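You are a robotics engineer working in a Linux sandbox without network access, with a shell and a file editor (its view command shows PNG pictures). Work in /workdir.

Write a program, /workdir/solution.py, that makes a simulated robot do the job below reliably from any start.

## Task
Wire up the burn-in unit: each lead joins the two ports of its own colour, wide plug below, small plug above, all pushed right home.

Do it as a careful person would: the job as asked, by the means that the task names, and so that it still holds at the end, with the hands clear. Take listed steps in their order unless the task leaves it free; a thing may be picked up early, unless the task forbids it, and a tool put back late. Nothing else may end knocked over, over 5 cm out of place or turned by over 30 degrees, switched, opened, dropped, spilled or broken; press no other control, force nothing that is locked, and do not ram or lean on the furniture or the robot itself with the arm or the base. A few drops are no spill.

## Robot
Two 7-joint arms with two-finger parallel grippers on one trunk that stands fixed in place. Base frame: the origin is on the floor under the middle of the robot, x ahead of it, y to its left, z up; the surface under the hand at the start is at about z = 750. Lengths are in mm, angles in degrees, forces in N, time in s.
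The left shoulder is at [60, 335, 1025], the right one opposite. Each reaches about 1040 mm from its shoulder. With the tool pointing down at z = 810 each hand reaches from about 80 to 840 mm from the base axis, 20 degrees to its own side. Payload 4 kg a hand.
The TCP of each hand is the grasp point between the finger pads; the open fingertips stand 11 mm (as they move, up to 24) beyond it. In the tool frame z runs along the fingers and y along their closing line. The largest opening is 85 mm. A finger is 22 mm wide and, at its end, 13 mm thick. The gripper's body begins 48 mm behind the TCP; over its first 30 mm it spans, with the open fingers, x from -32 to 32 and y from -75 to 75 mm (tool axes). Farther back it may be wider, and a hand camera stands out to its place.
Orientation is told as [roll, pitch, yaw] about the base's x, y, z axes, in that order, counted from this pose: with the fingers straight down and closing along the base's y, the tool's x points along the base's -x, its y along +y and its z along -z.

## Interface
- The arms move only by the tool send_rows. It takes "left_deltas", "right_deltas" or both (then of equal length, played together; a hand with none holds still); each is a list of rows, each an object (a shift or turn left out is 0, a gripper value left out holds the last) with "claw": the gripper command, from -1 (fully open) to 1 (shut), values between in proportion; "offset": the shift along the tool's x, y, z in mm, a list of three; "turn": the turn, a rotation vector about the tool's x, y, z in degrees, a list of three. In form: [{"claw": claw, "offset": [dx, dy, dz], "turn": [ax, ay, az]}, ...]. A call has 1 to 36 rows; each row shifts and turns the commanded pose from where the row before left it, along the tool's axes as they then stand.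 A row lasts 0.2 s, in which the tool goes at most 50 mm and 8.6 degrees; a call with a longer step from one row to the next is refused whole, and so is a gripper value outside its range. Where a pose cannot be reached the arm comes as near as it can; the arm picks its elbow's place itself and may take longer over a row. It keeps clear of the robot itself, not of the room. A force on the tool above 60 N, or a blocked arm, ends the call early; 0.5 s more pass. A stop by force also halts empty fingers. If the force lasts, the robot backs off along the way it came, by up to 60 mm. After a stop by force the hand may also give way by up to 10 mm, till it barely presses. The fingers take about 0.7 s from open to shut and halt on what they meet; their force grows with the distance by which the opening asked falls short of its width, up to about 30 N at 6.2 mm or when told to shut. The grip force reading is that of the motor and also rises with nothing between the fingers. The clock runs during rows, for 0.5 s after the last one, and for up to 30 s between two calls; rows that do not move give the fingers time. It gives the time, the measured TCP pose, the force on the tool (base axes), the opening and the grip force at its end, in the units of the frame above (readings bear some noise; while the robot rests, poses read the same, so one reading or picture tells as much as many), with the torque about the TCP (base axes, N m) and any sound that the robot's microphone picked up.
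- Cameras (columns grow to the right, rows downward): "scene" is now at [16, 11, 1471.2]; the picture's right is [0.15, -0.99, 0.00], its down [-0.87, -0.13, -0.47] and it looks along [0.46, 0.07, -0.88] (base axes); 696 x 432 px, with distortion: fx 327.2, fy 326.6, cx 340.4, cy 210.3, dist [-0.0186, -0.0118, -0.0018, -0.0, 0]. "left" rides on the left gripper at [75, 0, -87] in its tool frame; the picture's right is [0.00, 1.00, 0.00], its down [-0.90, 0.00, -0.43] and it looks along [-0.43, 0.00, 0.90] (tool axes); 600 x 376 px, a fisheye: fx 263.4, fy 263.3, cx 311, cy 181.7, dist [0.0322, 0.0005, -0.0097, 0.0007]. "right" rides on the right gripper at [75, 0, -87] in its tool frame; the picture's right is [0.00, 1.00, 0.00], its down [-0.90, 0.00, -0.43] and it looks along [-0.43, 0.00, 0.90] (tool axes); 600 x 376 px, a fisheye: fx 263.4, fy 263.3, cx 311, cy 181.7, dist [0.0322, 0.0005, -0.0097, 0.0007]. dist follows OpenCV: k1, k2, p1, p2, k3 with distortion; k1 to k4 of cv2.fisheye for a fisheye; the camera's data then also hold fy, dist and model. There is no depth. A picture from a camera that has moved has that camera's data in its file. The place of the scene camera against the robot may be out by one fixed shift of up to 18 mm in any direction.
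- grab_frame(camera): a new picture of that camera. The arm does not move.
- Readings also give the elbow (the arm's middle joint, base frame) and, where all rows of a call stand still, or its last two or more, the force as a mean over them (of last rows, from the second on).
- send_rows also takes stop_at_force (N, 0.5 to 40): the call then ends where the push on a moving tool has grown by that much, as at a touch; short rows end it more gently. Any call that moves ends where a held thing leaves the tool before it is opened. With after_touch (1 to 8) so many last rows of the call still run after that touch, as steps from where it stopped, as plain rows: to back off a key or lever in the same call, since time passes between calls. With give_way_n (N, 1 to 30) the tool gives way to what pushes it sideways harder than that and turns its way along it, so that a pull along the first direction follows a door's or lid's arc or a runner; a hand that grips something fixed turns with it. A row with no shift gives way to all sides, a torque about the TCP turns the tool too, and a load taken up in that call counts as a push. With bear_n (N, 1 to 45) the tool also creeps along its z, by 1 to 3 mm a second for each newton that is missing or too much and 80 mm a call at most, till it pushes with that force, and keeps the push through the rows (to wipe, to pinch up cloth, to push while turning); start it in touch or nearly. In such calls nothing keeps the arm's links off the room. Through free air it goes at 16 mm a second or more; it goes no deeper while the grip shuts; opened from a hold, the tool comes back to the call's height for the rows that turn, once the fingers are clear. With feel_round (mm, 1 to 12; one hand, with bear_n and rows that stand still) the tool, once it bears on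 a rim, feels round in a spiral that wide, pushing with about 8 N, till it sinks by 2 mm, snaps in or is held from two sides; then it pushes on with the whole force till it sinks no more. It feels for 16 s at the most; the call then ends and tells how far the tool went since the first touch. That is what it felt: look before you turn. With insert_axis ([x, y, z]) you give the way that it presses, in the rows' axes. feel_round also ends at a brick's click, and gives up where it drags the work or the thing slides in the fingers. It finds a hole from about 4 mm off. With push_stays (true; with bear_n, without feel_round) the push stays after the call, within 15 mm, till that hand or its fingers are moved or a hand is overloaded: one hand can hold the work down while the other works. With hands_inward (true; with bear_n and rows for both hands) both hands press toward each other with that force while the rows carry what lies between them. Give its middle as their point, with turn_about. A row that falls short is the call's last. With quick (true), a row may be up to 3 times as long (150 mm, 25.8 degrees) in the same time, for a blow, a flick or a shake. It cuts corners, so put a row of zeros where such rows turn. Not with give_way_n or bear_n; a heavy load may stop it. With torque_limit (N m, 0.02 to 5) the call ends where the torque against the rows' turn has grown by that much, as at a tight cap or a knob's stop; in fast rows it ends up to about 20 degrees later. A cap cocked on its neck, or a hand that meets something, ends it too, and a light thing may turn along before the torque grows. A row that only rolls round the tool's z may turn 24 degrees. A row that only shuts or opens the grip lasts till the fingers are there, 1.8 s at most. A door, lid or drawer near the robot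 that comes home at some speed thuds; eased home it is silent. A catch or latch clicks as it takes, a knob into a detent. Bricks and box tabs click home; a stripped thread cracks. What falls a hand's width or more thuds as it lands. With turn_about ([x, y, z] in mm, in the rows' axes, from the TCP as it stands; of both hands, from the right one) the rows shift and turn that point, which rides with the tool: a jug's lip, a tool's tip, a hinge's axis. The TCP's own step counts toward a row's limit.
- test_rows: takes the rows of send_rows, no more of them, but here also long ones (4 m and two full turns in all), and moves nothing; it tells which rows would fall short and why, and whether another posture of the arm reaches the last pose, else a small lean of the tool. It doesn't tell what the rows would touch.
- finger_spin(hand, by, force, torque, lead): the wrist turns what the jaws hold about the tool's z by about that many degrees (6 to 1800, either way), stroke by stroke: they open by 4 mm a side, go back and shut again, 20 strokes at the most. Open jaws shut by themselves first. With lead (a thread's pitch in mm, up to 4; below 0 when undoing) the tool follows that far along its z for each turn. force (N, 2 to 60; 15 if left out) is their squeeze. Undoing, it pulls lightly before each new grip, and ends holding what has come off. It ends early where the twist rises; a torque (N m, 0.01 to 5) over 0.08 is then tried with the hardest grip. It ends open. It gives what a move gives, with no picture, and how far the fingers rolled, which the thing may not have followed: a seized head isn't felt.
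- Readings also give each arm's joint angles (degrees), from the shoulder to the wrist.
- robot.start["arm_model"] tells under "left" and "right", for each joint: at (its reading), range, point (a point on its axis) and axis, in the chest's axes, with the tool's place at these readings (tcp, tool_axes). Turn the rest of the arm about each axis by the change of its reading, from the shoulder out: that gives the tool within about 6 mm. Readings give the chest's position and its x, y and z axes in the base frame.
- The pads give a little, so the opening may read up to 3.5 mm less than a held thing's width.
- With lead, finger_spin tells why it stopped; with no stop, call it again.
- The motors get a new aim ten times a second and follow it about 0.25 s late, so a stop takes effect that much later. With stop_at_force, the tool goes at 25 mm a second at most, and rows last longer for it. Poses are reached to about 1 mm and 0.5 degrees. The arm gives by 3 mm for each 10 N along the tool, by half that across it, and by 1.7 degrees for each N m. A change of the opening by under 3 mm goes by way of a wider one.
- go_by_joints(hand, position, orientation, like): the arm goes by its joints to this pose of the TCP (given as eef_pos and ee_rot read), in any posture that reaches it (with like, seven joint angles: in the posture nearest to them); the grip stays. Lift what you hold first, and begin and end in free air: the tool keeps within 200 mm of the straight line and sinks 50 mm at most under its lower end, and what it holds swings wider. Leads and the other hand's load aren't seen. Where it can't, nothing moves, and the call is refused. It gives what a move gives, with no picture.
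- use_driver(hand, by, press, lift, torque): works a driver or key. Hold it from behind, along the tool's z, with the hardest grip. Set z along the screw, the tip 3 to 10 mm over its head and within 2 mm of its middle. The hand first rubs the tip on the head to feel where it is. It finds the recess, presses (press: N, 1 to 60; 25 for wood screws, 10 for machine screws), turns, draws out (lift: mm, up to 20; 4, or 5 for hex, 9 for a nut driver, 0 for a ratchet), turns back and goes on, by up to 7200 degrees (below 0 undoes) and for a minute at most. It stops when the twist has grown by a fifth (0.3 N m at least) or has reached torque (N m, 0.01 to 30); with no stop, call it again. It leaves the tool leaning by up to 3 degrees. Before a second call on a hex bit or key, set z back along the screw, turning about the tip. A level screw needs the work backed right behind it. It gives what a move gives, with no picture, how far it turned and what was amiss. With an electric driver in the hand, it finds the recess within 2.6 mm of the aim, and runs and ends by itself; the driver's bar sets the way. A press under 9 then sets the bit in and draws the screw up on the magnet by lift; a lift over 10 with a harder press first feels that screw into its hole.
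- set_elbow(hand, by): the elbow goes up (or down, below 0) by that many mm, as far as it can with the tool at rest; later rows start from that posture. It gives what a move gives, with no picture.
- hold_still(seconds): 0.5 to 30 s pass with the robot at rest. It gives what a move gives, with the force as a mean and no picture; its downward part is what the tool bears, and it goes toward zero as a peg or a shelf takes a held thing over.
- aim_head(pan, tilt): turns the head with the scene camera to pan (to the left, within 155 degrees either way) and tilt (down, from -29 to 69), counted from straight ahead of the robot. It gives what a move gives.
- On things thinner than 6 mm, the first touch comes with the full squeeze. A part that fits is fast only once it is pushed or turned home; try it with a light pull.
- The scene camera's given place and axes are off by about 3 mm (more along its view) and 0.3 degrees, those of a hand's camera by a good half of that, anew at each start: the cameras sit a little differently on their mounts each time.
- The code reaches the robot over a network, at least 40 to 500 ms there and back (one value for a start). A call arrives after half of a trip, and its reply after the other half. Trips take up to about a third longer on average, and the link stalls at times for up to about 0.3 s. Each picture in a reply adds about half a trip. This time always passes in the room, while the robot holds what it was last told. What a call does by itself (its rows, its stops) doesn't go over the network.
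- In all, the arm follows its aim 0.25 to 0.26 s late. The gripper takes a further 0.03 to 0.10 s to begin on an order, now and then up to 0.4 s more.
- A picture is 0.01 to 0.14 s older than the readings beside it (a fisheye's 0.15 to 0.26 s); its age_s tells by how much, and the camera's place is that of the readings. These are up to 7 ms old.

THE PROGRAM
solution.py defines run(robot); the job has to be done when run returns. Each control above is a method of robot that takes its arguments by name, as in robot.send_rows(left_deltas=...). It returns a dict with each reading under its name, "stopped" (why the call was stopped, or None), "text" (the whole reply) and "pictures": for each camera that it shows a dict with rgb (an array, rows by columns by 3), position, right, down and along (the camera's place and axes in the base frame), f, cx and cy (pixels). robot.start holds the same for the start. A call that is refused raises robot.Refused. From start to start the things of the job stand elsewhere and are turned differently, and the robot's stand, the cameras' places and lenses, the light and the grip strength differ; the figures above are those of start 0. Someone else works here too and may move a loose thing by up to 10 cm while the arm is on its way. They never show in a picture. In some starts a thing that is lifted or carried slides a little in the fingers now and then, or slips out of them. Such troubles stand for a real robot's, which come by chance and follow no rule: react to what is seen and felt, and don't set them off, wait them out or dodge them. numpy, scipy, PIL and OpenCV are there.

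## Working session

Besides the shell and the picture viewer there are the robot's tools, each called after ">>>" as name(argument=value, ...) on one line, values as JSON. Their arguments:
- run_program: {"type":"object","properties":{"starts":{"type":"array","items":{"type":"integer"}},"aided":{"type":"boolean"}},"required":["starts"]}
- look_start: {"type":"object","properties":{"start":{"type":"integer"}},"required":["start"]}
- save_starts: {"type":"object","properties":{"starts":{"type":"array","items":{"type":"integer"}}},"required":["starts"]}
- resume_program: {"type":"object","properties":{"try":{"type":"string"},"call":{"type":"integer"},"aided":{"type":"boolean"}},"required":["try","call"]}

Start 0 reads:
clock: 0.0
left_eef_pos: [373.7, 267.7, 1153.2]
left_ee_rot: [0.0, 0.0, 0.0]
left_force: [0.0, 0.0, 0.7]
left_torque: [0.0, 0.0, 0.0]
left_width: 85.1
left_grasp_force: 0.1
left_joint angles: [1.4, 1.1, -9.9, 85.7, 0.2, 93.2, 168.7]
left_elbow: [66.8, 334.9, 1445.5]
right_eef_pos: [374.3, -39.1, 1080.7]
right_ee_rot: [0.0, 0.0, 0.0]
right_force: [0.3, 0.6, -0.8]
right_torque: [-0.03, 0.0, 0.01]
right_width: 85.1
right_grasp_force: 0.0
right_joint angles: [37.2, 16.3, -7.5, 80.9, 2.1, 82.9, 135.4]
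right_elbow: [155.9, -264.0, 1430.7]
chest position: [-0.1, -0.1, 1024.9]
chest axes: [[1.0, 0.0004, 0.0], [-0.0004, 1.0, 0.0], [0.0, 0.0, 1.0]]
head pan, tilt: [8.7, 62.0]
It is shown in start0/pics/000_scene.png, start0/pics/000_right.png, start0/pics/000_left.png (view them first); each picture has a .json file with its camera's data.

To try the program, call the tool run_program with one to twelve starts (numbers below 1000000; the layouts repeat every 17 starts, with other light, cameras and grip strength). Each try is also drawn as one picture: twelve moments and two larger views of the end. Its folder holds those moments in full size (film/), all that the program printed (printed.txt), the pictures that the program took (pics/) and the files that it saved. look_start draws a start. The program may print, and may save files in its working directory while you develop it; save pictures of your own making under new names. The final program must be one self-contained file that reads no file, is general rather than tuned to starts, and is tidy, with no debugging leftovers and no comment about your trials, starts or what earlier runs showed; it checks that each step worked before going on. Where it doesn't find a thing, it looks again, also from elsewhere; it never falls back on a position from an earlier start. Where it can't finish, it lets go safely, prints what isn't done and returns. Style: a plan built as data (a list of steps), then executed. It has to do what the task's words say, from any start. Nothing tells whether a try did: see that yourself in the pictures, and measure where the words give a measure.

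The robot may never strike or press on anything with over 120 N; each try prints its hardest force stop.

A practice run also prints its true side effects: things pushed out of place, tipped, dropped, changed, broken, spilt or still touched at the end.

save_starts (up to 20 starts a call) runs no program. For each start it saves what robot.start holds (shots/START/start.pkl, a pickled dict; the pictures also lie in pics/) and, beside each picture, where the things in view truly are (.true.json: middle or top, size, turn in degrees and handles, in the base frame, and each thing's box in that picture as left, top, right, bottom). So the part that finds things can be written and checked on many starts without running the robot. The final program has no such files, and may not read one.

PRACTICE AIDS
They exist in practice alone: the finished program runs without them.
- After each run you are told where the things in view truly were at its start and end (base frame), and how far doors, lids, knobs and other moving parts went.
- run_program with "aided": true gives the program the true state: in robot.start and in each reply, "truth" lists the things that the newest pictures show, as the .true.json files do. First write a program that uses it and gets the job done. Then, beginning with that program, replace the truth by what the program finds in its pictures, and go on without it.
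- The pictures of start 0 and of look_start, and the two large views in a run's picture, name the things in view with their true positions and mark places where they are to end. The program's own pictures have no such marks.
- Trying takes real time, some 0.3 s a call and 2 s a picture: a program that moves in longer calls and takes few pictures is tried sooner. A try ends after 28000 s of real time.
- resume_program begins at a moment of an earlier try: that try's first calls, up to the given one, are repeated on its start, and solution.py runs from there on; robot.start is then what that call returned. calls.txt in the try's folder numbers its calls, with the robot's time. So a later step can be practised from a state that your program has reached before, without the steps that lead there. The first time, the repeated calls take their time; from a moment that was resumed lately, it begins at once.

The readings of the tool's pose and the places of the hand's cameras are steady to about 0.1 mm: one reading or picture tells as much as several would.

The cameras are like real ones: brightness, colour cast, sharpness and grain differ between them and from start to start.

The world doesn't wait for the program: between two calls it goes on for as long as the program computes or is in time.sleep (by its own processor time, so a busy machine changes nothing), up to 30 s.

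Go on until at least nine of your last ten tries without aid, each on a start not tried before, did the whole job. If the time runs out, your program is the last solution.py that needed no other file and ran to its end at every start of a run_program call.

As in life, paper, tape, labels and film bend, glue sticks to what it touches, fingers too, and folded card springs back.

```bash
cd /workdir; ls -laR . | head -50; cat start0/pics/*.json; nproc; free -g; python3 -c "import cv2, scipy, numpy; print(cv2.__version__, scipy.__version__, numpy.__version__)"; pip list 2>/dev/null
```

```text
.:
total 16
drwxr-xr-x  4 agent agent 4096 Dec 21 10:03 .
drwxr-xr-x 22 root  root  4096 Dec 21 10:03 ..
drwxr-xr-x  2 agent agent 4096 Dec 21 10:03 pics
drwxr-xr-x  3 agent agent 4096 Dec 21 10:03 start0

./pics:
total 8
drwxr-xr-x 2 agent agent 4096 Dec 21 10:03 .
drwxr-xr-x 4 agent agent 4096 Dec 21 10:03 ..

./start0:
total 12
drwxr-xr-x 3 agent agent 4096 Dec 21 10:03 .
drwxr-xr-x 4 agent agent 4096 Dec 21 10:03 ..
drwxr-xr-x 2 agent agent 4096 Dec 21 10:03 pics

./start0/pics:
total 1064
drwxr-xr-x 2 agent agent   4096 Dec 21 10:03 .
drwxr-xr-x 3 agent agent   4096 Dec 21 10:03 ..
-rw-r--r-- 1 agent agent    268 Jan  1  1970 000_left.json
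-rw-r--r-- 1 agent agent 316827 Jan  1  1970 000_left.png
-rw-r--r-- 1 agent agent    267 Jan  1  1970 000_right.json
-rw-r--r-- 1 agent agent 318020 Jan  1  1970 000_right.png
-rw-r--r-- 1 agent agent    271 Jan  1  1970 000_scene.json
-rw-r--r-- 1 agent agent 427085 Jan  1  1970 000_scene.png
{"position": [299.3, 268.2, 1240.1], "right": [-0.0022, 1.0, -0.0001], "down": [0.902, 0.0021, 0.4319], "along": [0.4319, 0.0008, -0.902], "f": 263.4, "cx": 311.0, "cy": 181.7, "fy": 263.3, "dist": [0.0322, 0.0005, -0.0097, 0.0007], "model": "fisheye", "age_s": 0.205}{"position": [299.1, -40.4, 1168.1], "right": [-0.0021, 1.0, 0.0002], "down": [0.902, 0.0019, 0.4319], "along": [0.4319, 0.0012, -0.902], "f": 263.4, "cx": 311.0, "cy": 181.7, "fy": 263.3, "dist": [0.0322, 0.0005, -0.0097, 0.0007], "model": "fisheye", "age_s": 0.185}{"position": [16.0, 11.0, 1471.2], "right": [0.152, -0.9884, 0.0], "down": [-0.8724, -0.1341, -0.4701], "along": [0.4647, 0.0715, -0.8826], "f": 327.2, "cx": 340.4, "cy": 210.3, "fy": 326.6, "dist": [-0.0186, -0.0118, -0.0018, -0.0, 0], "model": "radial", "age_s": 0.018}2
               total        used        free      shared  buff/cache   available
Mem:               3           0           3           0           0           3
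Swap:              0           0           0
4.12.0 1.16.1 2.3.5
```

View /workdir/start0/pics/000_scene.png

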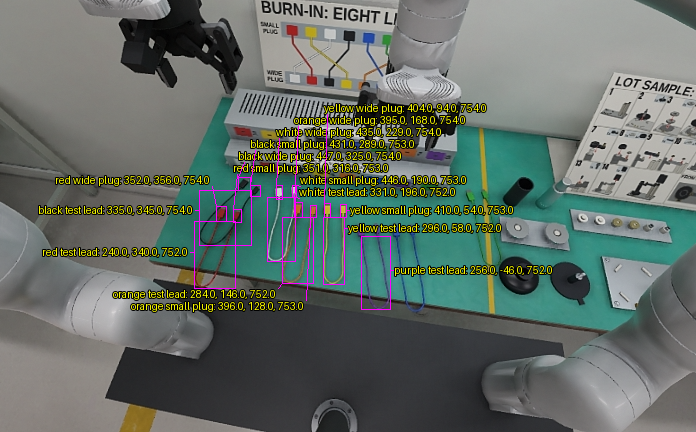

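View /workdir/start0/pics/000_right.png

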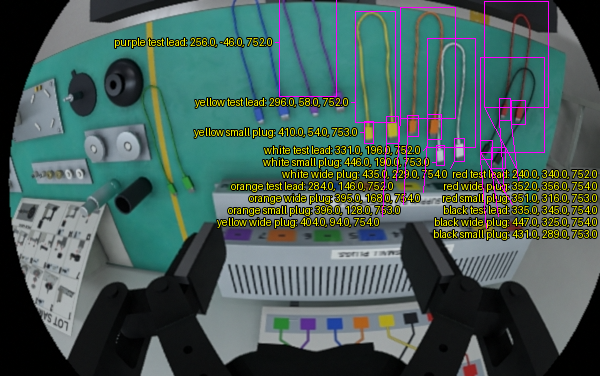

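View /workdir/start0/pics/000_left.png

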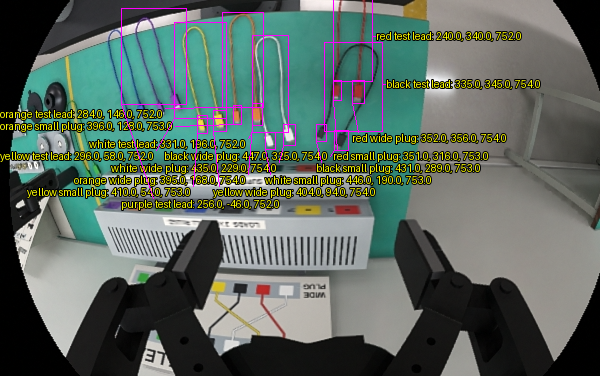

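>>> save_starts(starts=[0,1,2,3,4,5,6,7,8,9,10,11,12,13,14,15,16])

```text
shots/0: start.pkl, pics/000_scene.true.json, pics/000_right.true.json, pics/000_left.true.json
shots/1: start.pkl, pics/000_scene.true.json, pics/000_right.true.json, pics/000_left.true.json
shots/2: start.pkl, pics/000_scene.true.json, pics/000_right.true.json, pics/000_left.true.json
shots/3: start.pkl, pics/000_scene.true.json, pics/000_right.true.json, pics/000_left.true.json
shots/4: start.pkl, pics/000_scene.true.json, pics/000_right.true.json, pics/000_left.true.json
shots/5: start.pkl, pics/000_scene.true.json, pics/000_right.true.json, pics/000_left.true.json
shots/6: start.pkl, pics/000_scene.true.json, pics/000_right.true.json, pics/000_left.true.json
shots/7: start.pkl, pics/000_scene.true.json, pics/000_right.true.json, pics/000_left.true.json
shots/8: start.pkl, pics/000_scene.true.json, pics/000_right.true.json, pics/000_left.true.json
shots/9: start.pkl, pics/000_scene.true.json, pics/000_right.true.json, pics/000_left.true.json
shots/10: start.pkl, pics/000_scene.true.json, pics/000_right.true.json, pics/000_left.true.json
shots/11: start.pkl, pics/000_scene.true.json, pics/000_right.true.json, pics/000_left.true.json
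shots/12: start.pkl, pics/000_scene.true.json, pics/000_right.true.json, pics/000_left.true.json
shots/13: start.pkl, pics/000_scene.true.json, pics/000_right.true.json, pics/000_left.true.json
shots/14: start.pkl, pics/000_scene.true.json, pics/000_right.true.json, pics/000_left.true.json
shots/15: start.pkl, pics/000_scene.true.json, pics/000_right.true.json, pics/000_left.true.json
shots/16: start.pkl, pics/000_scene.true.json, pics/000_right.true.json, pics/000_left.true.json
```

>>> look_start(start=1)

```text
clock: 0.0
left_eef_pos: [420.8, 185.2, 1153.1]
left_ee_rot: [-0.1, -0.1, 0.0]
left_force: [0.5, 0.2, -0.9]
left_torque: [0.0, 0.0, 0.01]
left_width: 85.2
left_grasp_force: 0.0
left_joint angles: [-5.7, 13.2, -36.7, 74.5, 7.9, 94.7, 150.4]
left_elbow: [150.4, 348.7, 1435.1]
right_eef_pos: [437.1, -142.5, 1049.2]
right_ee_rot: [0.0, 0.0, 0.1]
right_force: [0.2, -0.6, 0.2]
right_torque: [0.01, -0.02, -0.01]
right_width: 85.2
right_grasp_force: 0.1
right_joint angles: [-1.2, 20.0, -38.8, 86.2, 12.6, 78.2, 141.5]
right_elbow: [197.0, -339.7, 1424.0]
chest position: [0.0, -0.0, 1024.7]
chest axes: [[1.0, 0.0004, 0.0], [-0.0004, 1.0, 0.0], [0.0, 0.0, 1.0]]
head pan, tilt: [15.3, 65.9]
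pictures: runs/002_start1/pics/000_scene.png, runs/002_start1/pics/000_right.png, runs/002_start1/pics/000_left.png
```

```bash
cd /workdir; ls shots/0 shots/0/pics; cat shots/0/pics/000_scene.true.json; echo; python3 -c "
import pickle
s=pickle.load(open('shots/0/start.pkl','rb'))
for k,v in s.items():
    if k=='pictures':
        for c,p in v.items(): print(c,{a:(b if a!='rgb' else b.shape) for a,b in p.items()})
    else: print(k,':',v)
"
```

```text
shots/0:
pics
start.pkl

shots/0/pics:
000_left.json
000_left.png
000_left.true.json
000_right.json
000_right.png
000_right.true.json
000_scene.json
000_scene.png
000_scene.true.json
{"time_s": 0.0, "things": [{"name": "red test lead", "centre": [240.0, 340.0, 752.0], "corners": [[167.0, 330.0, 751.0], [330.0, 316.0, 753.0], [329.0, 357.0, 754.0], [167.0, 356.0, 751.0]], "top_z": 754.0, "box": [194, 221, 235, 288]}, {"name": "red wide plug", "centre": [352.0, 356.0, 754.0], "size": [16.0, 8.0, 33.0], "yaw": -92.0, "tilt": 90, "foot_top_z": [750.0, 758.0], "box": [216, 206, 226, 221]}, {"name": "red small plug", "centre": [351.0, 316.0, 753.0], "size": [12.0, 7.0, 28.0], "yaw": -92.0, "tilt": 90, "foot_top_z": [750.0, 757.0], "box": [233, 209, 241, 222]}, {"name": "black test lead", "centre": [335.0, 345.0, 754.0], "corners": [[266.0, 342.0, 756.0], [412.0, 297.0, 753.0], [425.0, 335.0, 754.0], [278.0, 388.0, 752.0]], "top_z": 759.0, "box": [199, 190, 251, 245]}, {"name": "black wide plug", "centre": [447.0, 325.0, 754.0], "size": [16.0, 8.0, 33.0], "yaw": -113.0, "tilt": 90, "foot_top_z": [750.0, 758.0], "box": [238, 177, 250, 190]}, {"name": "black small plug", "centre": [431.0, 289.0, 753.0], "size": [12.0, 7.0, 28.0], "yaw": -113.0, "tilt": 90, "foot_top_z": [750.0, 757.0], "box": [250, 185, 260, 196]}, {"name": "white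 test lead", "centre": [331.0, 196.0, 752.0], "corners": [[254.0, 208.0, 752.0], [256.0, 177.0, 752.0], [426.0, 185.0, 753.0], [413.0, 223.0, 754.0]], "top_z": 754.0, "box": [267, 197, 295, 261]}, {"name": "white wide plug", "centre": [435.0, 229.0, 754.0], "size": [16.0, 8.0, 33.0], "yaw": -75.0, "tilt": 90, "foot_top_z": [750.0, 758.0], "box": [276, 185, 282, 199]}, {"name": "white small plug", "centre": [446.0, 190.0, 753.0], "size": [12.0, 7.0, 28.0], "yaw": -75.0, "tilt": 90, "foot_top_z": [750.0, 757.0], "box": [292, 185, 296, 197]}, {"name": "orange test lead", "centre": [284.0, 146.0, 752.0], "corners": [[208.0, 160.0, 752.0], [210.0, 132.0, 752.0], [375.0, 128.0, 753.0], [371.0, 168.0, 754.0]], "top_z": 754.0, "box": [282, 217, 313, 283]}, {"name": "orange wide plug", "centre": [395.0, 168.0, 754.0], "size": [16.0, 8.0, 33.0], "yaw": -89.0, "tilt": 90, "foot_top_z": [750.0, 758.0], "box": [294, 202, 302, 217]}, {"name": "orange small plug", "centre": [396.0, 128.0, 753.0], "size": [12.0, 7.0, 28.0], "yaw": -89.0, "tilt": 90, "foot_top_z": [750.0, 757.0], "box": [310, 205, 316, 217]}, {"name": "yellow test lead", "centre": [296.0, 58.0, 752.0], "corners": [[220.0, 63.0, 752.0], [225.0, 35.0, 752.0], [389.0, 51.0, 753.0], [381.0, 90.0, 754.0]], "top_z": 754.0, "box": [323, 217, 344, 284]}, {"name": "yellow wide plug", "centre": [404.0, 94.0, 754.0], "size": [16.0, 8.0, 33.0], "yaw": -82.0, "tilt": 90, "foot_top_z": [750.0, 758.0], "box": [324, 203, 330, 217]}, {"name": "yellow small plug", "centre": [410.0, 54.0, 753.0], "size": [12.0, 7.0, 28.0], "yaw": -82.0, "tilt": 90, "foot_top_z": [750.0, 757.0], "box": [340, 204, 346, 217]}, {"name": "purple test lead", "centre": [256.0, -46.0, 752.0], "corners": [[179.0, -51.0, 751.0], [188.0, -77.0, 752.0], [349.0, -41.0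, 753.0], [335.0, -3.0, 754.0]], "top_z": 754.0, "box": [361, 236, 390, 309]}]}
stopped : None
text : clock: 0.0
left_eef_pos: [373.7, 267.7, 1153.2]
left_ee_rot: [0.0, 0.0, 0.0]
left_force: [0.0, 0.0, 0.7]
left_torque: [0.0, 0.0, 0.0]
left_width: 85.1
left_grasp_force: 0.1
left_joint angles: [1.4, 1.1, -9.9, 85.7, 0.2, 93.2, 168.7]
left_elbow: [66.8, 334.9, 1445.5]
right_eef_pos: [374.3, -39.1, 1080.7]
right_ee_rot: [0.0, 0.0, 0.0]
right_force: [0.3, 0.6, -0.8]
right_torque: [-0.03, 0.0, 0.01]
right_width: 85.1
right_grasp_force: 0.0
right_joint angles: [37.2, 16.3, -7.5, 80.9, 2.1, 82.9, 135.4]
right_elbow: [155.9, -264.0, 1430.7]
chest position: [-0.1, -0.1, 1024.9]
chest axes: [[1.0, 0.0004, 0.0], [-0.0004, 1.0, 0.0], [0.0, 0.0, 1.0]]
head pan, tilt: [8.7, 62.0]
clock : 0.0
left_eef_pos : [373.7, 267.7, 1153.2]
left_ee_rot : [0.0, 0.0, 0.0]
left_force : [0.0, 0.0, 0.7]
left_torque : [0.0, 0.0, 0.0]
left_width : 85.1
left_grasp_force : 0.1
left_joint angles : [1.4, 1.1, -9.9, 85.7, 0.2, 93.2, 168.7]
left_elbow : [66.8, 334.9, 1445.5]
right_eef_pos : [374.3, -39.1, 1080.7]
right_ee_rot : [0.0, 0.0, 0.0]
right_force : [0.3, 0.6, -0.8]
right_torque : [-0.03, 0.0, 0.01]
right_width : 85.1
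right_grasp_force : 0.0
right_joint angles : [37.2, 16.3, -7.5, 80.9, 2.1, 82.9, 135.4]
right_elbow : [155.9, -264.0, 1430.7]
chest position : [-0.1, -0.1, 1024.9]
chest axes : [[1.0, 0.0004, 0.0], [-0.0004, 1.0, 0.0], [0.0, 0.0, 1.0]]
head pan, tilt : [8.7, 62.0]
scene {'position': array([  16. ,   11. , 1471.2]), 'right': array([ 0.152 , -0.9884,  0.    ]), 'down': array([-0.8724, -0.1341, -0.4701]), 'along': array([ 0.4647,  0.0715, -0.8826]), 'f': 327.2, 'cx': 340.4, 'cy': 210.3, 'fy': 326.6, 'dist': array([-0.0186, -0.0118, -0.0018, -0.    ,  0.    ]), 'model': 'radial', 'age_s': 0.018, 'rgb': (432, 696, 3)}
right {'position': array([ 299.1,  -40.4, 1168.1]), 'right': array([-2.1e-03,  1.0e+00,  2.0e-04]), 'down': array([0.902 , 0.0019, 0.4319]), 'along': array([ 0.4319,  0.0012, -0.902 ]), 'f': 263.4, 'cx': 311.0, 'cy': 181.7, 'fy': 263.3, 'dist': array([ 0.0322,  0.0005, -0.0097,  0.0007]), 'model': 'fisheye', 'age_s': 0.185, 'rgb': (376, 600, 3)}
left {'position': array([ 299.3,  268.2, 1240.1]), 'right': array([-2.2e-03,  1.0e+00, -1.0e-04]), 'down': array([0.902 , 0.0021, 0.4319]), 'along': array([ 4.319e-01,  8.000e-04, -9.020e-01]), 'f': 263.4, 'cx': 311.0, 'cy': 181.7, 'fy': 263.3, 'dist': array([ 0.0322,  0.0005, -0.0097,  0.0007]), 'model': 'fisheye', 'age_s': 0.205, 'rgb': (376, 600, 3)}
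arm_model : {'left': {'at': [1.38, 1.14, -9.87, 85.72, 0.19, 93.16, 168.74], 'range': [[-175.0, 175.0], [-126.0, 126.0], [-175.0, 175.0], [2.0, 145.0], [-175.0, 175.0], [-117.0, 117.0], [-175.0, 175.0]], 'point': [[60.0, 330.0, -128.4], [60.1, 335.4, 0.0], [64.5, 341.6, 210.3], [67.4, 335.3, 420.7], [270.3, 288.5, 432.2], [374.0, 267.7, 438.1], [373.9, 267.5, 270.6]], 'axis': [[0.0, 0.0, -1.0], [0.0241, 0.9997, 0.0], [0.0198, -0.0005, 0.9998], [0.1951, 0.9808, -0.0034], [0.9793, -0.1946, 0.0551], [0.1949, 0.9808, 0.0], [0.0001, 0.0, -1.0]], 'slides': [False, False, False, False, False, False, False], 'tcp': [374.0, 267.5, 128.6], 'tool_axes': [[-1.0, -0.0005, -0.0001], [-0.0005, 1.0, 0.0], [0.0001, 0.0, -1.0]]}, 'right': {'at': [37.2, 16.32, -7.45, 80.94, 2.1, 82.88, 135.4], 'range': [[-175.0, 175.0], [-126.0, 126.0], [-175.0, 175.0], [2.0, 145.0], [-175.0, 175.0], [-117.0, 117.0], [-175.0, 175.0]], 'point': [[60.0, -330.0, -128.4], [63.3, -334.3, 0.0], [114.2, -303.6, 201.9], [156.8, -263.3, 404.0], [299.6, -113.5, 378.5], [374.3, -39.5, 365.3], [374.1, -39.4, 197.9]], 'axis': [[0.0, 0.0, 1.0], [-0.6046, 0.7965, 0.0], [-0.2238, -0.1699, -0.9597], [-0.6987, 0.7145, 0.0364], [-0.7063, -0.697, 0.1239], [-0.7024, 0.7118, 0.0], [-0.0001, -0.0001, 1.0]], 'slides': [False, False, False, False, False, False, False], 'tcp': [374.2, -39.4, 55.8], 'tool_axes': [[-1.0, -0.0004, -0.0001], [-0.0004, 1.0, 0.0001], [0.0001, 0.0001, -1.0]]}}
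```

```bash
cd /workdir; mkdir -p v; python3 -c "
import cv2
im=cv2.imread('shots/0/pics/000_scene.png')
cv2.imwrite('v/a.png',cv2.resize(im[0:330,150:560],None,fx=3,fy=3,interpolation=cv2.INTER_CUBIC))
"
```

```text
(no output)
```

View /workdir/v/a.png

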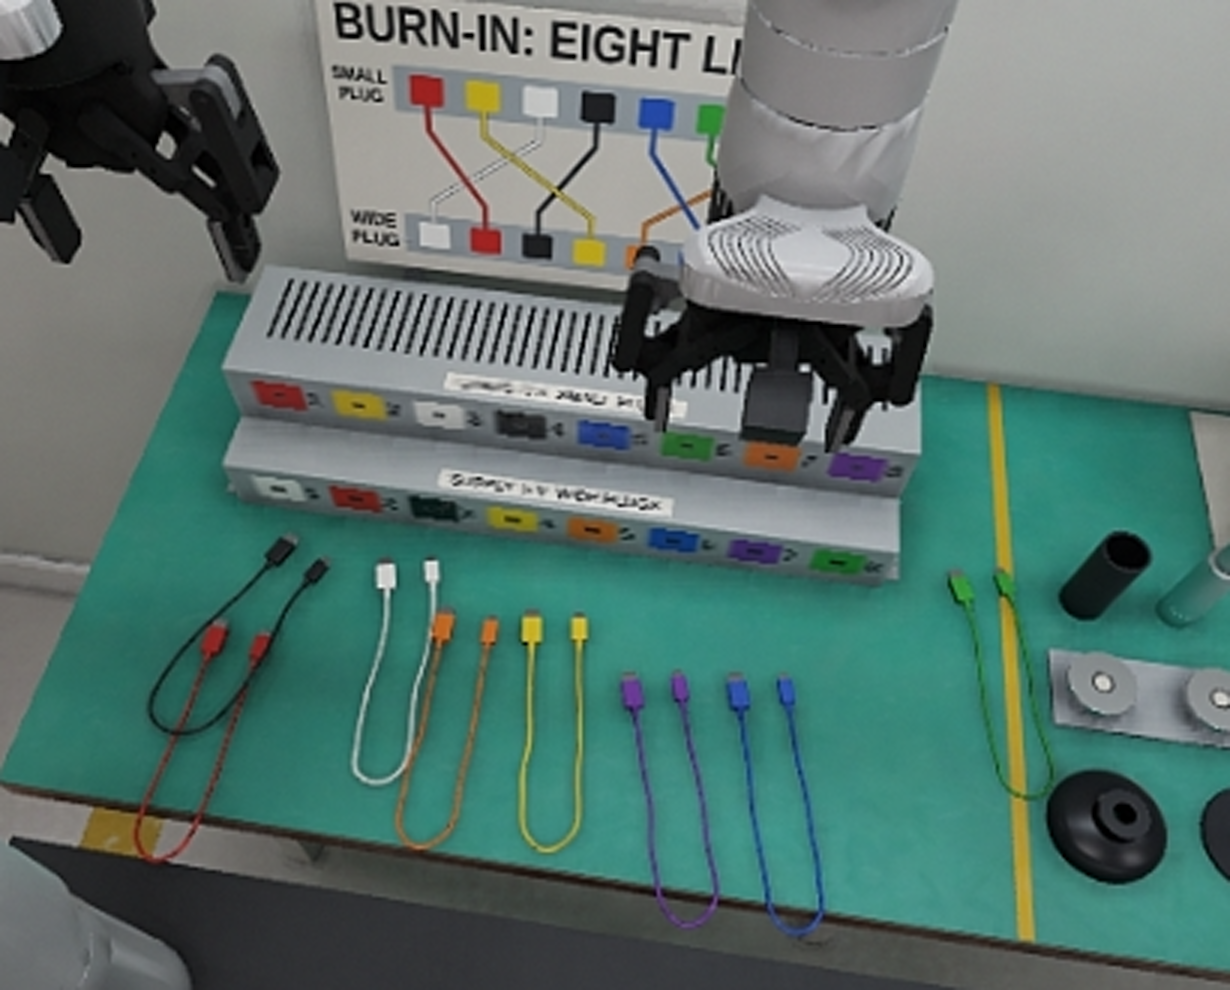

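```bash
cd /workdir; python3 -c "
import cv2,numpy as np
for k,rng in enumerate([range(1,7),range(7,13),range(13,17)]):
    ims=[cv2.imread(f'shots/{i}/pics/000_scene.png') for i in rng]
    for i,im in zip(rng,ims): cv2.putText(im,str(i),(10,30),0,1,(0,0,255),2)
    rows=[np.hstack(ims[j:j+2]) for j in range(0,len(ims),2)]
    cv2.imwrite(f'v/m{k}.png',np.vstack(rows))
"; for i in 0 1 2 3; do python3 -c "
import json
for c in ['scene','left','right']:
    d=json.load(open('shots/$i/pics/000_%s.true.json'%c))
    print($i,c,[t['name'] for t in d['things']])
"; done
```

```text
0 scene ['red test lead', 'red wide plug', 'red small plug', 'black test lead', 'black wide plug', 'black small plug', 'white test lead', 'white wide plug', 'white small plug', 'orange test lead', 'orange wide plug', 'orange small plug', 'yellow test lead', 'yellow wide plug', 'yellow small plug', 'purple test lead']
0 left ['red test lead', 'red wide plug', 'red small plug', 'black test lead', 'black wide plug', 'black small plug', 'white test lead', 'white wide plug', 'white small plug', 'orange test lead', 'orange wide plug', 'orange small plug', 'yellow test lead', 'yellow wide plug', 'yellow small plug', 'purple test lead']
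0 right ['red test lead', 'red wide plug', 'red small plug', 'black test lead', 'black wide plug', 'black small plug', 'white test lead', 'white wide plug', 'white small plug', 'orange test lead', 'orange wide plug', 'orange small plug', 'yellow test lead', 'yellow wide plug', 'yellow small plug', 'purple test lead']
1 scene ['red test lead', 'red wide plug', 'red small plug', 'black test lead', 'black wide plug', 'black small plug', 'white test lead', 'white wide plug', 'white small plug', 'orange test lead', 'orange wide plug', 'orange small plug', 'yellow test lead', 'yellow wide plug', 'yellow small plug', 'purple test lead']
1 left ['red test lead', 'red wide plug', 'red small plug', 'black test lead', 'black wide plug', 'black small plug', 'white test lead', 'white wide plug', 'white small plug', 'orange test lead', 'orange wide plug', 'orange small plug', 'yellow test lead', 'yellow wide plug', 'yellow small plug', 'purple test lead']
1 right ['red test lead', 'red wide plug', 'red small plug', 'black test lead', 'black wide plug', 'black small plug', 'white test lead', 'white wide plug', 'white small plug', 'orange test lead', 'orange wide plug', 'orange small plug', 'yellow test lead', 'yellow wide plug', 'yellow small plug', 'purple test lead']
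2 scene ['red test lead', 'red wide plug', 'red small plug', 'black test lead', 'black wide plug', 'black small plug', 'white test lead', 'white wide plug', 'white small plug', 'orange test lead', 'orange wide plug', 'orange small plug', 'yellow test lead', 'yellow wide plug', 'yellow small plug', 'purple test lead']
2 left ['red test lead', 'red wide plug', 'red small plug', 'black test lead', 'black wide plug', 'black small plug', 'white test lead', 'white wide plug', 'white small plug', 'orange test lead', 'orange wide plug', 'orange small plug', 'yellow test lead', 'yellow wide plug', 'yellow small plug', 'purple test lead']
2 right ['red test lead', 'red wide plug', 'red small plug', 'black test lead', 'black wide plug', 'black small plug', 'white test lead', 'white wide plug', 'white small plug', 'orange test lead', 'orange wide plug', 'orange small plug', 'yellow test lead', 'yellow wide plug', 'yellow small plug', 'purple test lead']
3 scene ['red test lead', 'red wide plug', 'red small plug', 'black test lead', 'black wide plug', 'black small plug', 'white test lead', 'white wide plug', 'white small plug', 'orange test lead', 'orange wide plug', 'orange small plug', 'yellow test lead', 'yellow wide plug', 'yellow small plug', 'purple test lead']
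3 left ['red test lead', 'red wide plug', 'red small plug', 'black test lead', 'black wide plug', 'black small plug', 'white test lead', 'white wide plug', 'white small plug', 'orange test lead', 'orange wide plug', 'orange small plug', 'yellow test lead', 'yellow wide plug', 'yellow small plug', 'purple test lead']
3 right ['red test lead', 'red wide plug', 'red small plug', 'black test lead', 'black wide plug', 'black small plug', 'white test lead', 'white wide plug', 'white small plug', 'orange test lead', 'orange wide plug', 'orange small plug', 'yellow test lead', 'yellow wide plug', 'yellow small plug', 'purple test lead']
```

View /workdir/v/m0.png

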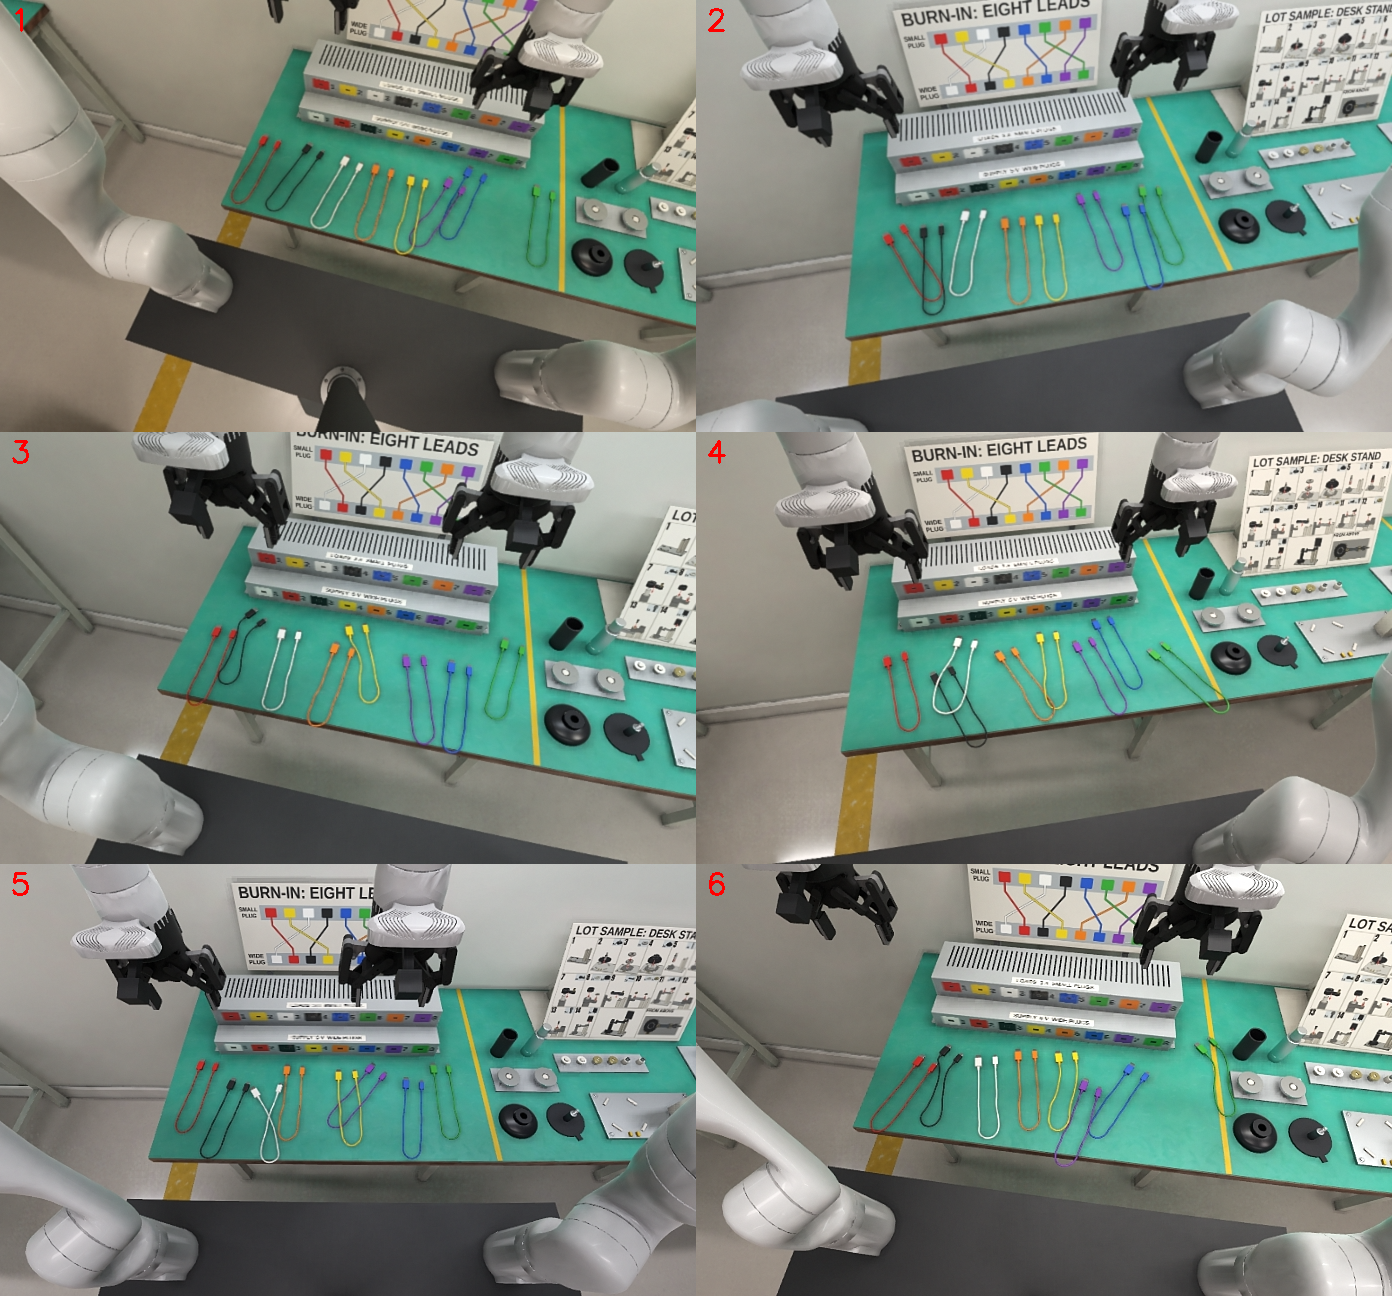

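View /workdir/v/m1.png

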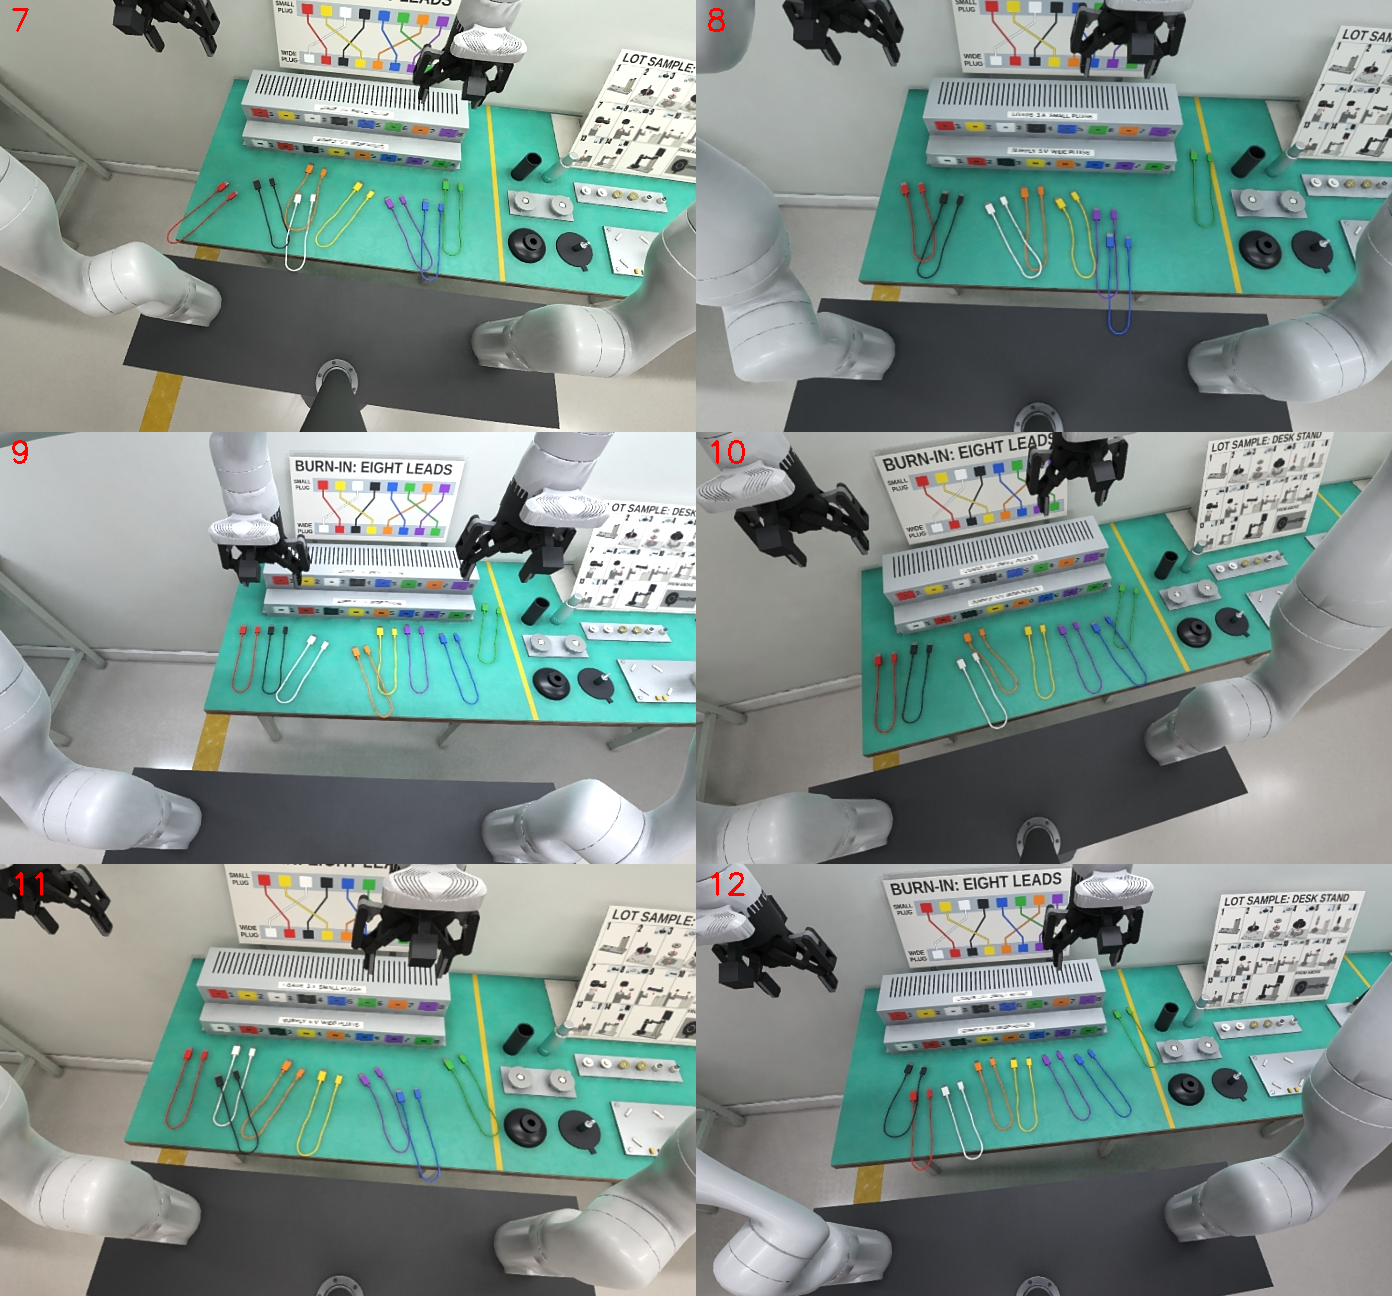

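View /workdir/v/m2.png

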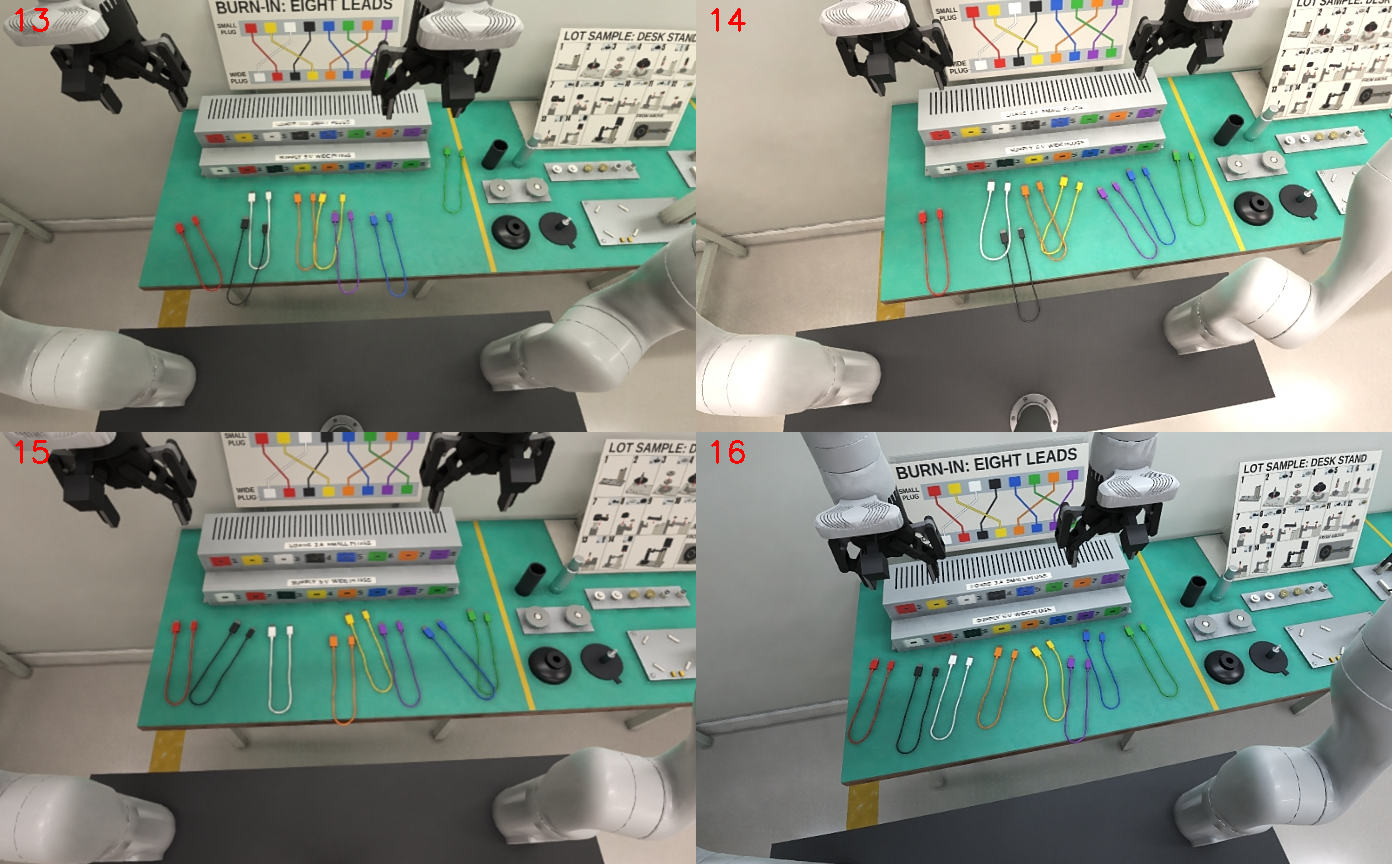

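```bash
cd /workdir; mkdir -p dev; cat > dev/base.py <<'EOF'
import numpy as np, cv2, pickle, json
from scipy.spatial.transform import Rotation as Rot

DOWN = np.diag([-1.0, 1.0, -1.0])

def rot_of(rpy):
    return Rot.from_euler("xyz", rpy, degrees=True).as_matrix() @ DOWN

def rpy_of(R):
    return Rot.from_matrix(R @ DOWN).as_euler("xyz", degrees=True)

def project(pic, P):
    P = np.atleast_2d(P) - pic["position"]
    x, y, z = P @ pic["right"], P @ pic["down"], P @ pic["along"]
    d = pic["dist"]
    if pic["model"] == "fisheye":
        r = np.hypot(x, y); t = np.arctan2(r, z)
        s = t * (1 + d[0]*t**2 + d[1]*t**4 + d[2]*t**6 + d[3]*t**8) / np.maximum(r, 1e-9)
        a, b = x*s, y*s
    else:
        x, y = x/z, y/z; r2 = x*x+y*y
        k = 1 + d[0]*r2 + d[1]*r2**2 + d[4]*r2**3
        a = x*k + 2*d[2]*x*y + d[3]*(r2+2*x*x); b = y*k + d[2]*(r2+2*y*y) + 2*d[3]*x*y
    return np.stack([pic["f"]*a + pic["cx"], pic["fy"]*b + pic["cy"]], -1)

def rays(pic, uv):
    uv = np.asarray(uv, float).reshape(-1, 1, 2)
    K = np.array([[pic["f"], 0, pic["cx"]], [0, pic["fy"], pic["cy"]], [0, 0, 1]])
    d = np.asarray(pic["dist"], float)
    n = (cv2.fisheye.undistortPoints(uv, K, d) if pic["model"] == "fisheye" else cv2.undistortPoints(uv, K, d)).reshape(-1, 2)
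    v = n[:, :1]*pic["right"] + n[:, 1:]*pic["down"] + pic["along"]
    return v / np.linalg.norm(v, axis=1, keepdims=True)

class Arm:
    def __init__(s, robot, name):
        s.robot, s.name = robot, name
        s.last = robot.start
        s.p = np.array(robot.start[name+"_eef_pos"], float)
        s.R = rot_of(robot.start[name+"_ee_rot"])
    def sync(s):
        s.p = np.array(s.last[s.name+"_eef_pos"], float); s.R = rot_of(s.last[s.name+"_ee_rot"])
    def rows(s, p, R, step=40, turn=8, claw=None):
        rv = Rot.from_matrix(s.R.T @ R).as_rotvec(degrees=True)
        n = int(max(1, np.ceil(np.linalg.norm(p-s.p)/step), np.ceil(np.linalg.norm(rv)/turn)))
        out = []
        for i in range(n):
            Ri = s.R @ Rot.from_rotvec(rv*i/n, degrees=True).as_matrix()
            r = {"offset": (Ri.T @ (p-s.p)/n).tolist(), "turn": (rv/n).tolist()}
            if claw is not None: r["claw"] = claw
            out.append(r)
        return out
    def move(s, p, R=None, step=40, turn=8, claw=None, still=0, **kw):
        p = np.array(p, float); R = s.R if R is None else R
        rows = s.rows(p, R, step, turn, claw) + [{} for _ in range(still)]
        for i in range(0, len(rows), 36):
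            s.last = s.robot.send_rows(**{s.name+"_deltas": rows[i:i+36]}, **kw)
            if s.last["stopped"]:
                s.sync(); return s.last
        s.p, s.R = p, R
        return s.last
EOF
cat dev/base.py > solution.py; cat >> solution.py <<'EOF'

def run(robot):
    L = Arm(robot, "left"); Rr = Arm(robot, "right")
    log = []
    print([t["name"] for t in robot.start.get("truth", [])] if isinstance(robot.start.get("truth"), list) else robot.start.get("truth"))
    r = Rr.move([350, -330, 1080])
    print(r["text"], list(r.keys()), list(r["pictures"].keys()))
    for p, rpy in [([400, 230, 950], [0,0,0]), ([400, 230, 800], [0,0,0]), ([440, 100, 800], [0,-30,0]), ([480, 100, 810], [0,-30,0]), ([480, 100, 880], [0,-30,0]), ([450, 100, 880], [0,-55,0]), ([450, -60, 880], [0,-55,0]),([400, 100, 950], [0,0,0])]:
        r = L.move(p, rot_of(rpy), still=2)
        print(r["text"]); print(r.get("truth"))
        g = robot.grab_frame(camera="left")
        print(g["text"], g.keys())
        log.append((r, g))
    pickle.dump(log, open("log.pkl", "wb"))
EOF
```

```text
(no output)
```

>>> run_program(starts=[0], aided=true)

```text
start 0: the program ran to its end; ended at 28 s after 17 calls; force stops 0; side effects: none; picture: runs/003_start0/film.png
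truly, at the start (base frame, mm): red test lead middle [240.0, 340.0, 752.0]; red wide plug middle [352.0, 356.0, 754.0], turned -92.0 degrees; red small plug middle [351.0, 316.0, 753.0], turned -92.0 degrees; black test lead middle [335.0, 345.0, 754.0]; black wide plug middle [447.0, 325.0, 754.0], turned -113.0 degrees; black small plug middle [431.0, 289.0, 753.0], turned -113.0 degrees; white test lead middle [331.0, 196.0, 752.0]; white wide plug middle [435.0, 229.0, 754.0], turned -75.0 degrees; white small plug middle [446.0, 190.0, 753.0], turned -75.0 degrees; orange test lead middle [284.0, 146.0, 752.0]; orange wide plug middle [395.0, 168.0, 754.0], turned -89.0 degrees; orange small plug middle [396.0, 128.0, 753.0], turned -89.0 degrees; yellow test lead middle [296.0, 58.0, 752.0]; yellow wide plug middle [404.0, 94.0, 754.0], turned -82.0 degrees; yellow small plug middle [410.0, 54.0, 753.0], turned -82.0 degrees; purple test lead middle [256.0, -46.0, 752.0]
truly, at the end (base frame, mm): red test lead middle [240.0, 340.0, 752.0]; red wide plug middle [352.0, 356.0, 754.0], turned -92.0 degrees; red small plug middle [351.0, 316.0, 753.0], turned -92.0 degrees; black test lead middle [335.0, 345.0, 754.0]; black wide plug middle [447.0, 325.0, 754.0], turned -113.0 degrees; black small plug middle [431.0, 289.0, 753.0], turned -113.0 degrees; white test lead middle [331.0, 196.0, 752.0]; white wide plug middle [435.0, 229.0, 754.0], turned -75.0 degrees; white small plug middle [446.0, 190.0, 753.0], turned -75.0 degrees; orange test lead middle [284.0, 146.0, 752.0]; orange wide plug middle [395.0, 168.0, 754.0], turned -89.0 degrees; orange small plug middle [396.0, 128.0, 753.0], turned -89.0 degrees; yellow test lead middle [296.0, 58.0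, 752.0]; yellow wide plug middle [404.0, 94.0, 754.0], turned -82.0 degrees; yellow small plug middle [410.0, 54.0, 753.0], turned -82.0 degrees; purple test lead middle [256.0, -46.0, 752.0]
, [329.0, 357.0, 754.0], [167.0, 356.0, 751.0]], 'top_z': 754.0}, {'name': 'red wide plug', 'centre': [352.0, 356.0, 754.0], 'size': [16.0, 8.0, 33.0], 'yaw': -92.0, 'tilt': 90, 'foot_top_z': [750.0, 758.0]}, {'name': 'red small plug', 'centre': [351.0, 316.0, 753.0], 'size': [12.0, 7.0, 28.0], 'yaw': -92.0, 'tilt': 90, 'foot_top_z': [750.0, 757.0]}, {'name': 'black test lead', 'centre': [335.0, 345.0, 754.0], 'corners': [[266.0, 342.0, 756.0], [412.0, 297.0, 753.0], [425.0, 335.0, 754.0], [278.0, 388.0, 752.0]], 'top_z': 759.0}, {'name': 'black wide plug', 'centre': [447.0, 325.0, 754.0], 'size': [16.0, 8.0, 33.0], 'yaw': -113.0, 'tilt': 90, 'foot_top_z': [750.0, 758.0]}, {'name': 'black small plug', 'centre': [431.0, 289.0, 753.0], 'size': [12.0, 7.0, 28.0], 'yaw': -113.0, 'tilt': 90, 'foot_top_z': [750.0, 757.0]}, {'name': 'white test lead', 'centre': [331.0, 196.0, 752.0], 'corners': [[254.0, 208.0, 752.0], [256.0, 177.0, 752.0], [426.0, 185.0, 753.0], [413.0, 223.0, 754.0]], 'top_z': 754.0}, {'name': 'white wide plug', 'centre': [435.0, 229.0, 754.0], 'size': [16.0, 8.0, 33.0], 'yaw': -75.0, 'tilt': 90, 'foot_top_z': [750.0, 758.0]}, {'name': 'white small plug', 'centre': [446.0, 190.0, 753.0], 'size': [12.0, 7.0, 28.0], 'yaw': -75.0, 'tilt': 90, 'foot_top_z': [750.0, 757.0]}, {'name': 'orange test lead', 'centre': [284.0, 146.0, 752.0], 'corners': [[208.0, 160.0, 752.0], [210.0, 132.0, 752.0], [375.0, 128.0, 753.0], [371.0, 168.0, 754.0]], 'top_z': 754.0}, {'name': 'orange wide plug', 'centre': [395.0, 168.0, 754.0], 'size': [16.0, 8.0, 33.0], 'yaw': -89.0, 'tilt': 90, 'foot_top_z':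 [750.0, 758.0]}, {'name': 'orange small plug', 'centre': [396.0, 128.0, 753.0], 'size': [12.0, 7.0, 28.0], 'yaw': -89.0, 'tilt': 90, 'foot_top_z': [750.0, 757.0]}, {'name': 'yellow test lead', 'centre': [296.0, 58.0, 752.0], 'corners': [[220.0, 63.0, 752.0], [225.0, 35.0, 752.0], [389.0, 51.0, 753.0], [381.0, 90.0, 754.0]], 'top_z': 754.0}, {'name': 'yellow wide plug', 'centre': [404.0, 94.0, 754.0], 'size': [16.0, 8.0, 33.0], 'yaw': -82.0, 'tilt': 90, 'foot_top_z': [750.0, 758.0]}, {'name': 'yellow small plug', 'centre': [410.0, 54.0, 753.0], 'size': [12.0, 7.0, 28.0], 'yaw': -82.0, 'tilt': 90, 'foot_top_z': [750.0, 757.0]}, {'name': 'purple test lead', 'centre': [256.0, -46.0, 752.0], 'corners': [[179.0, -51.0, 751.0], [188.0, -77.0, 752.0], [349.0, -41.0, 753.0], [335.0, -3.0, 754.0]], 'top_z': 754.0}]
taken dict_keys(['stopped', 'text', 'taken', 'truth', 'pictures'])
```

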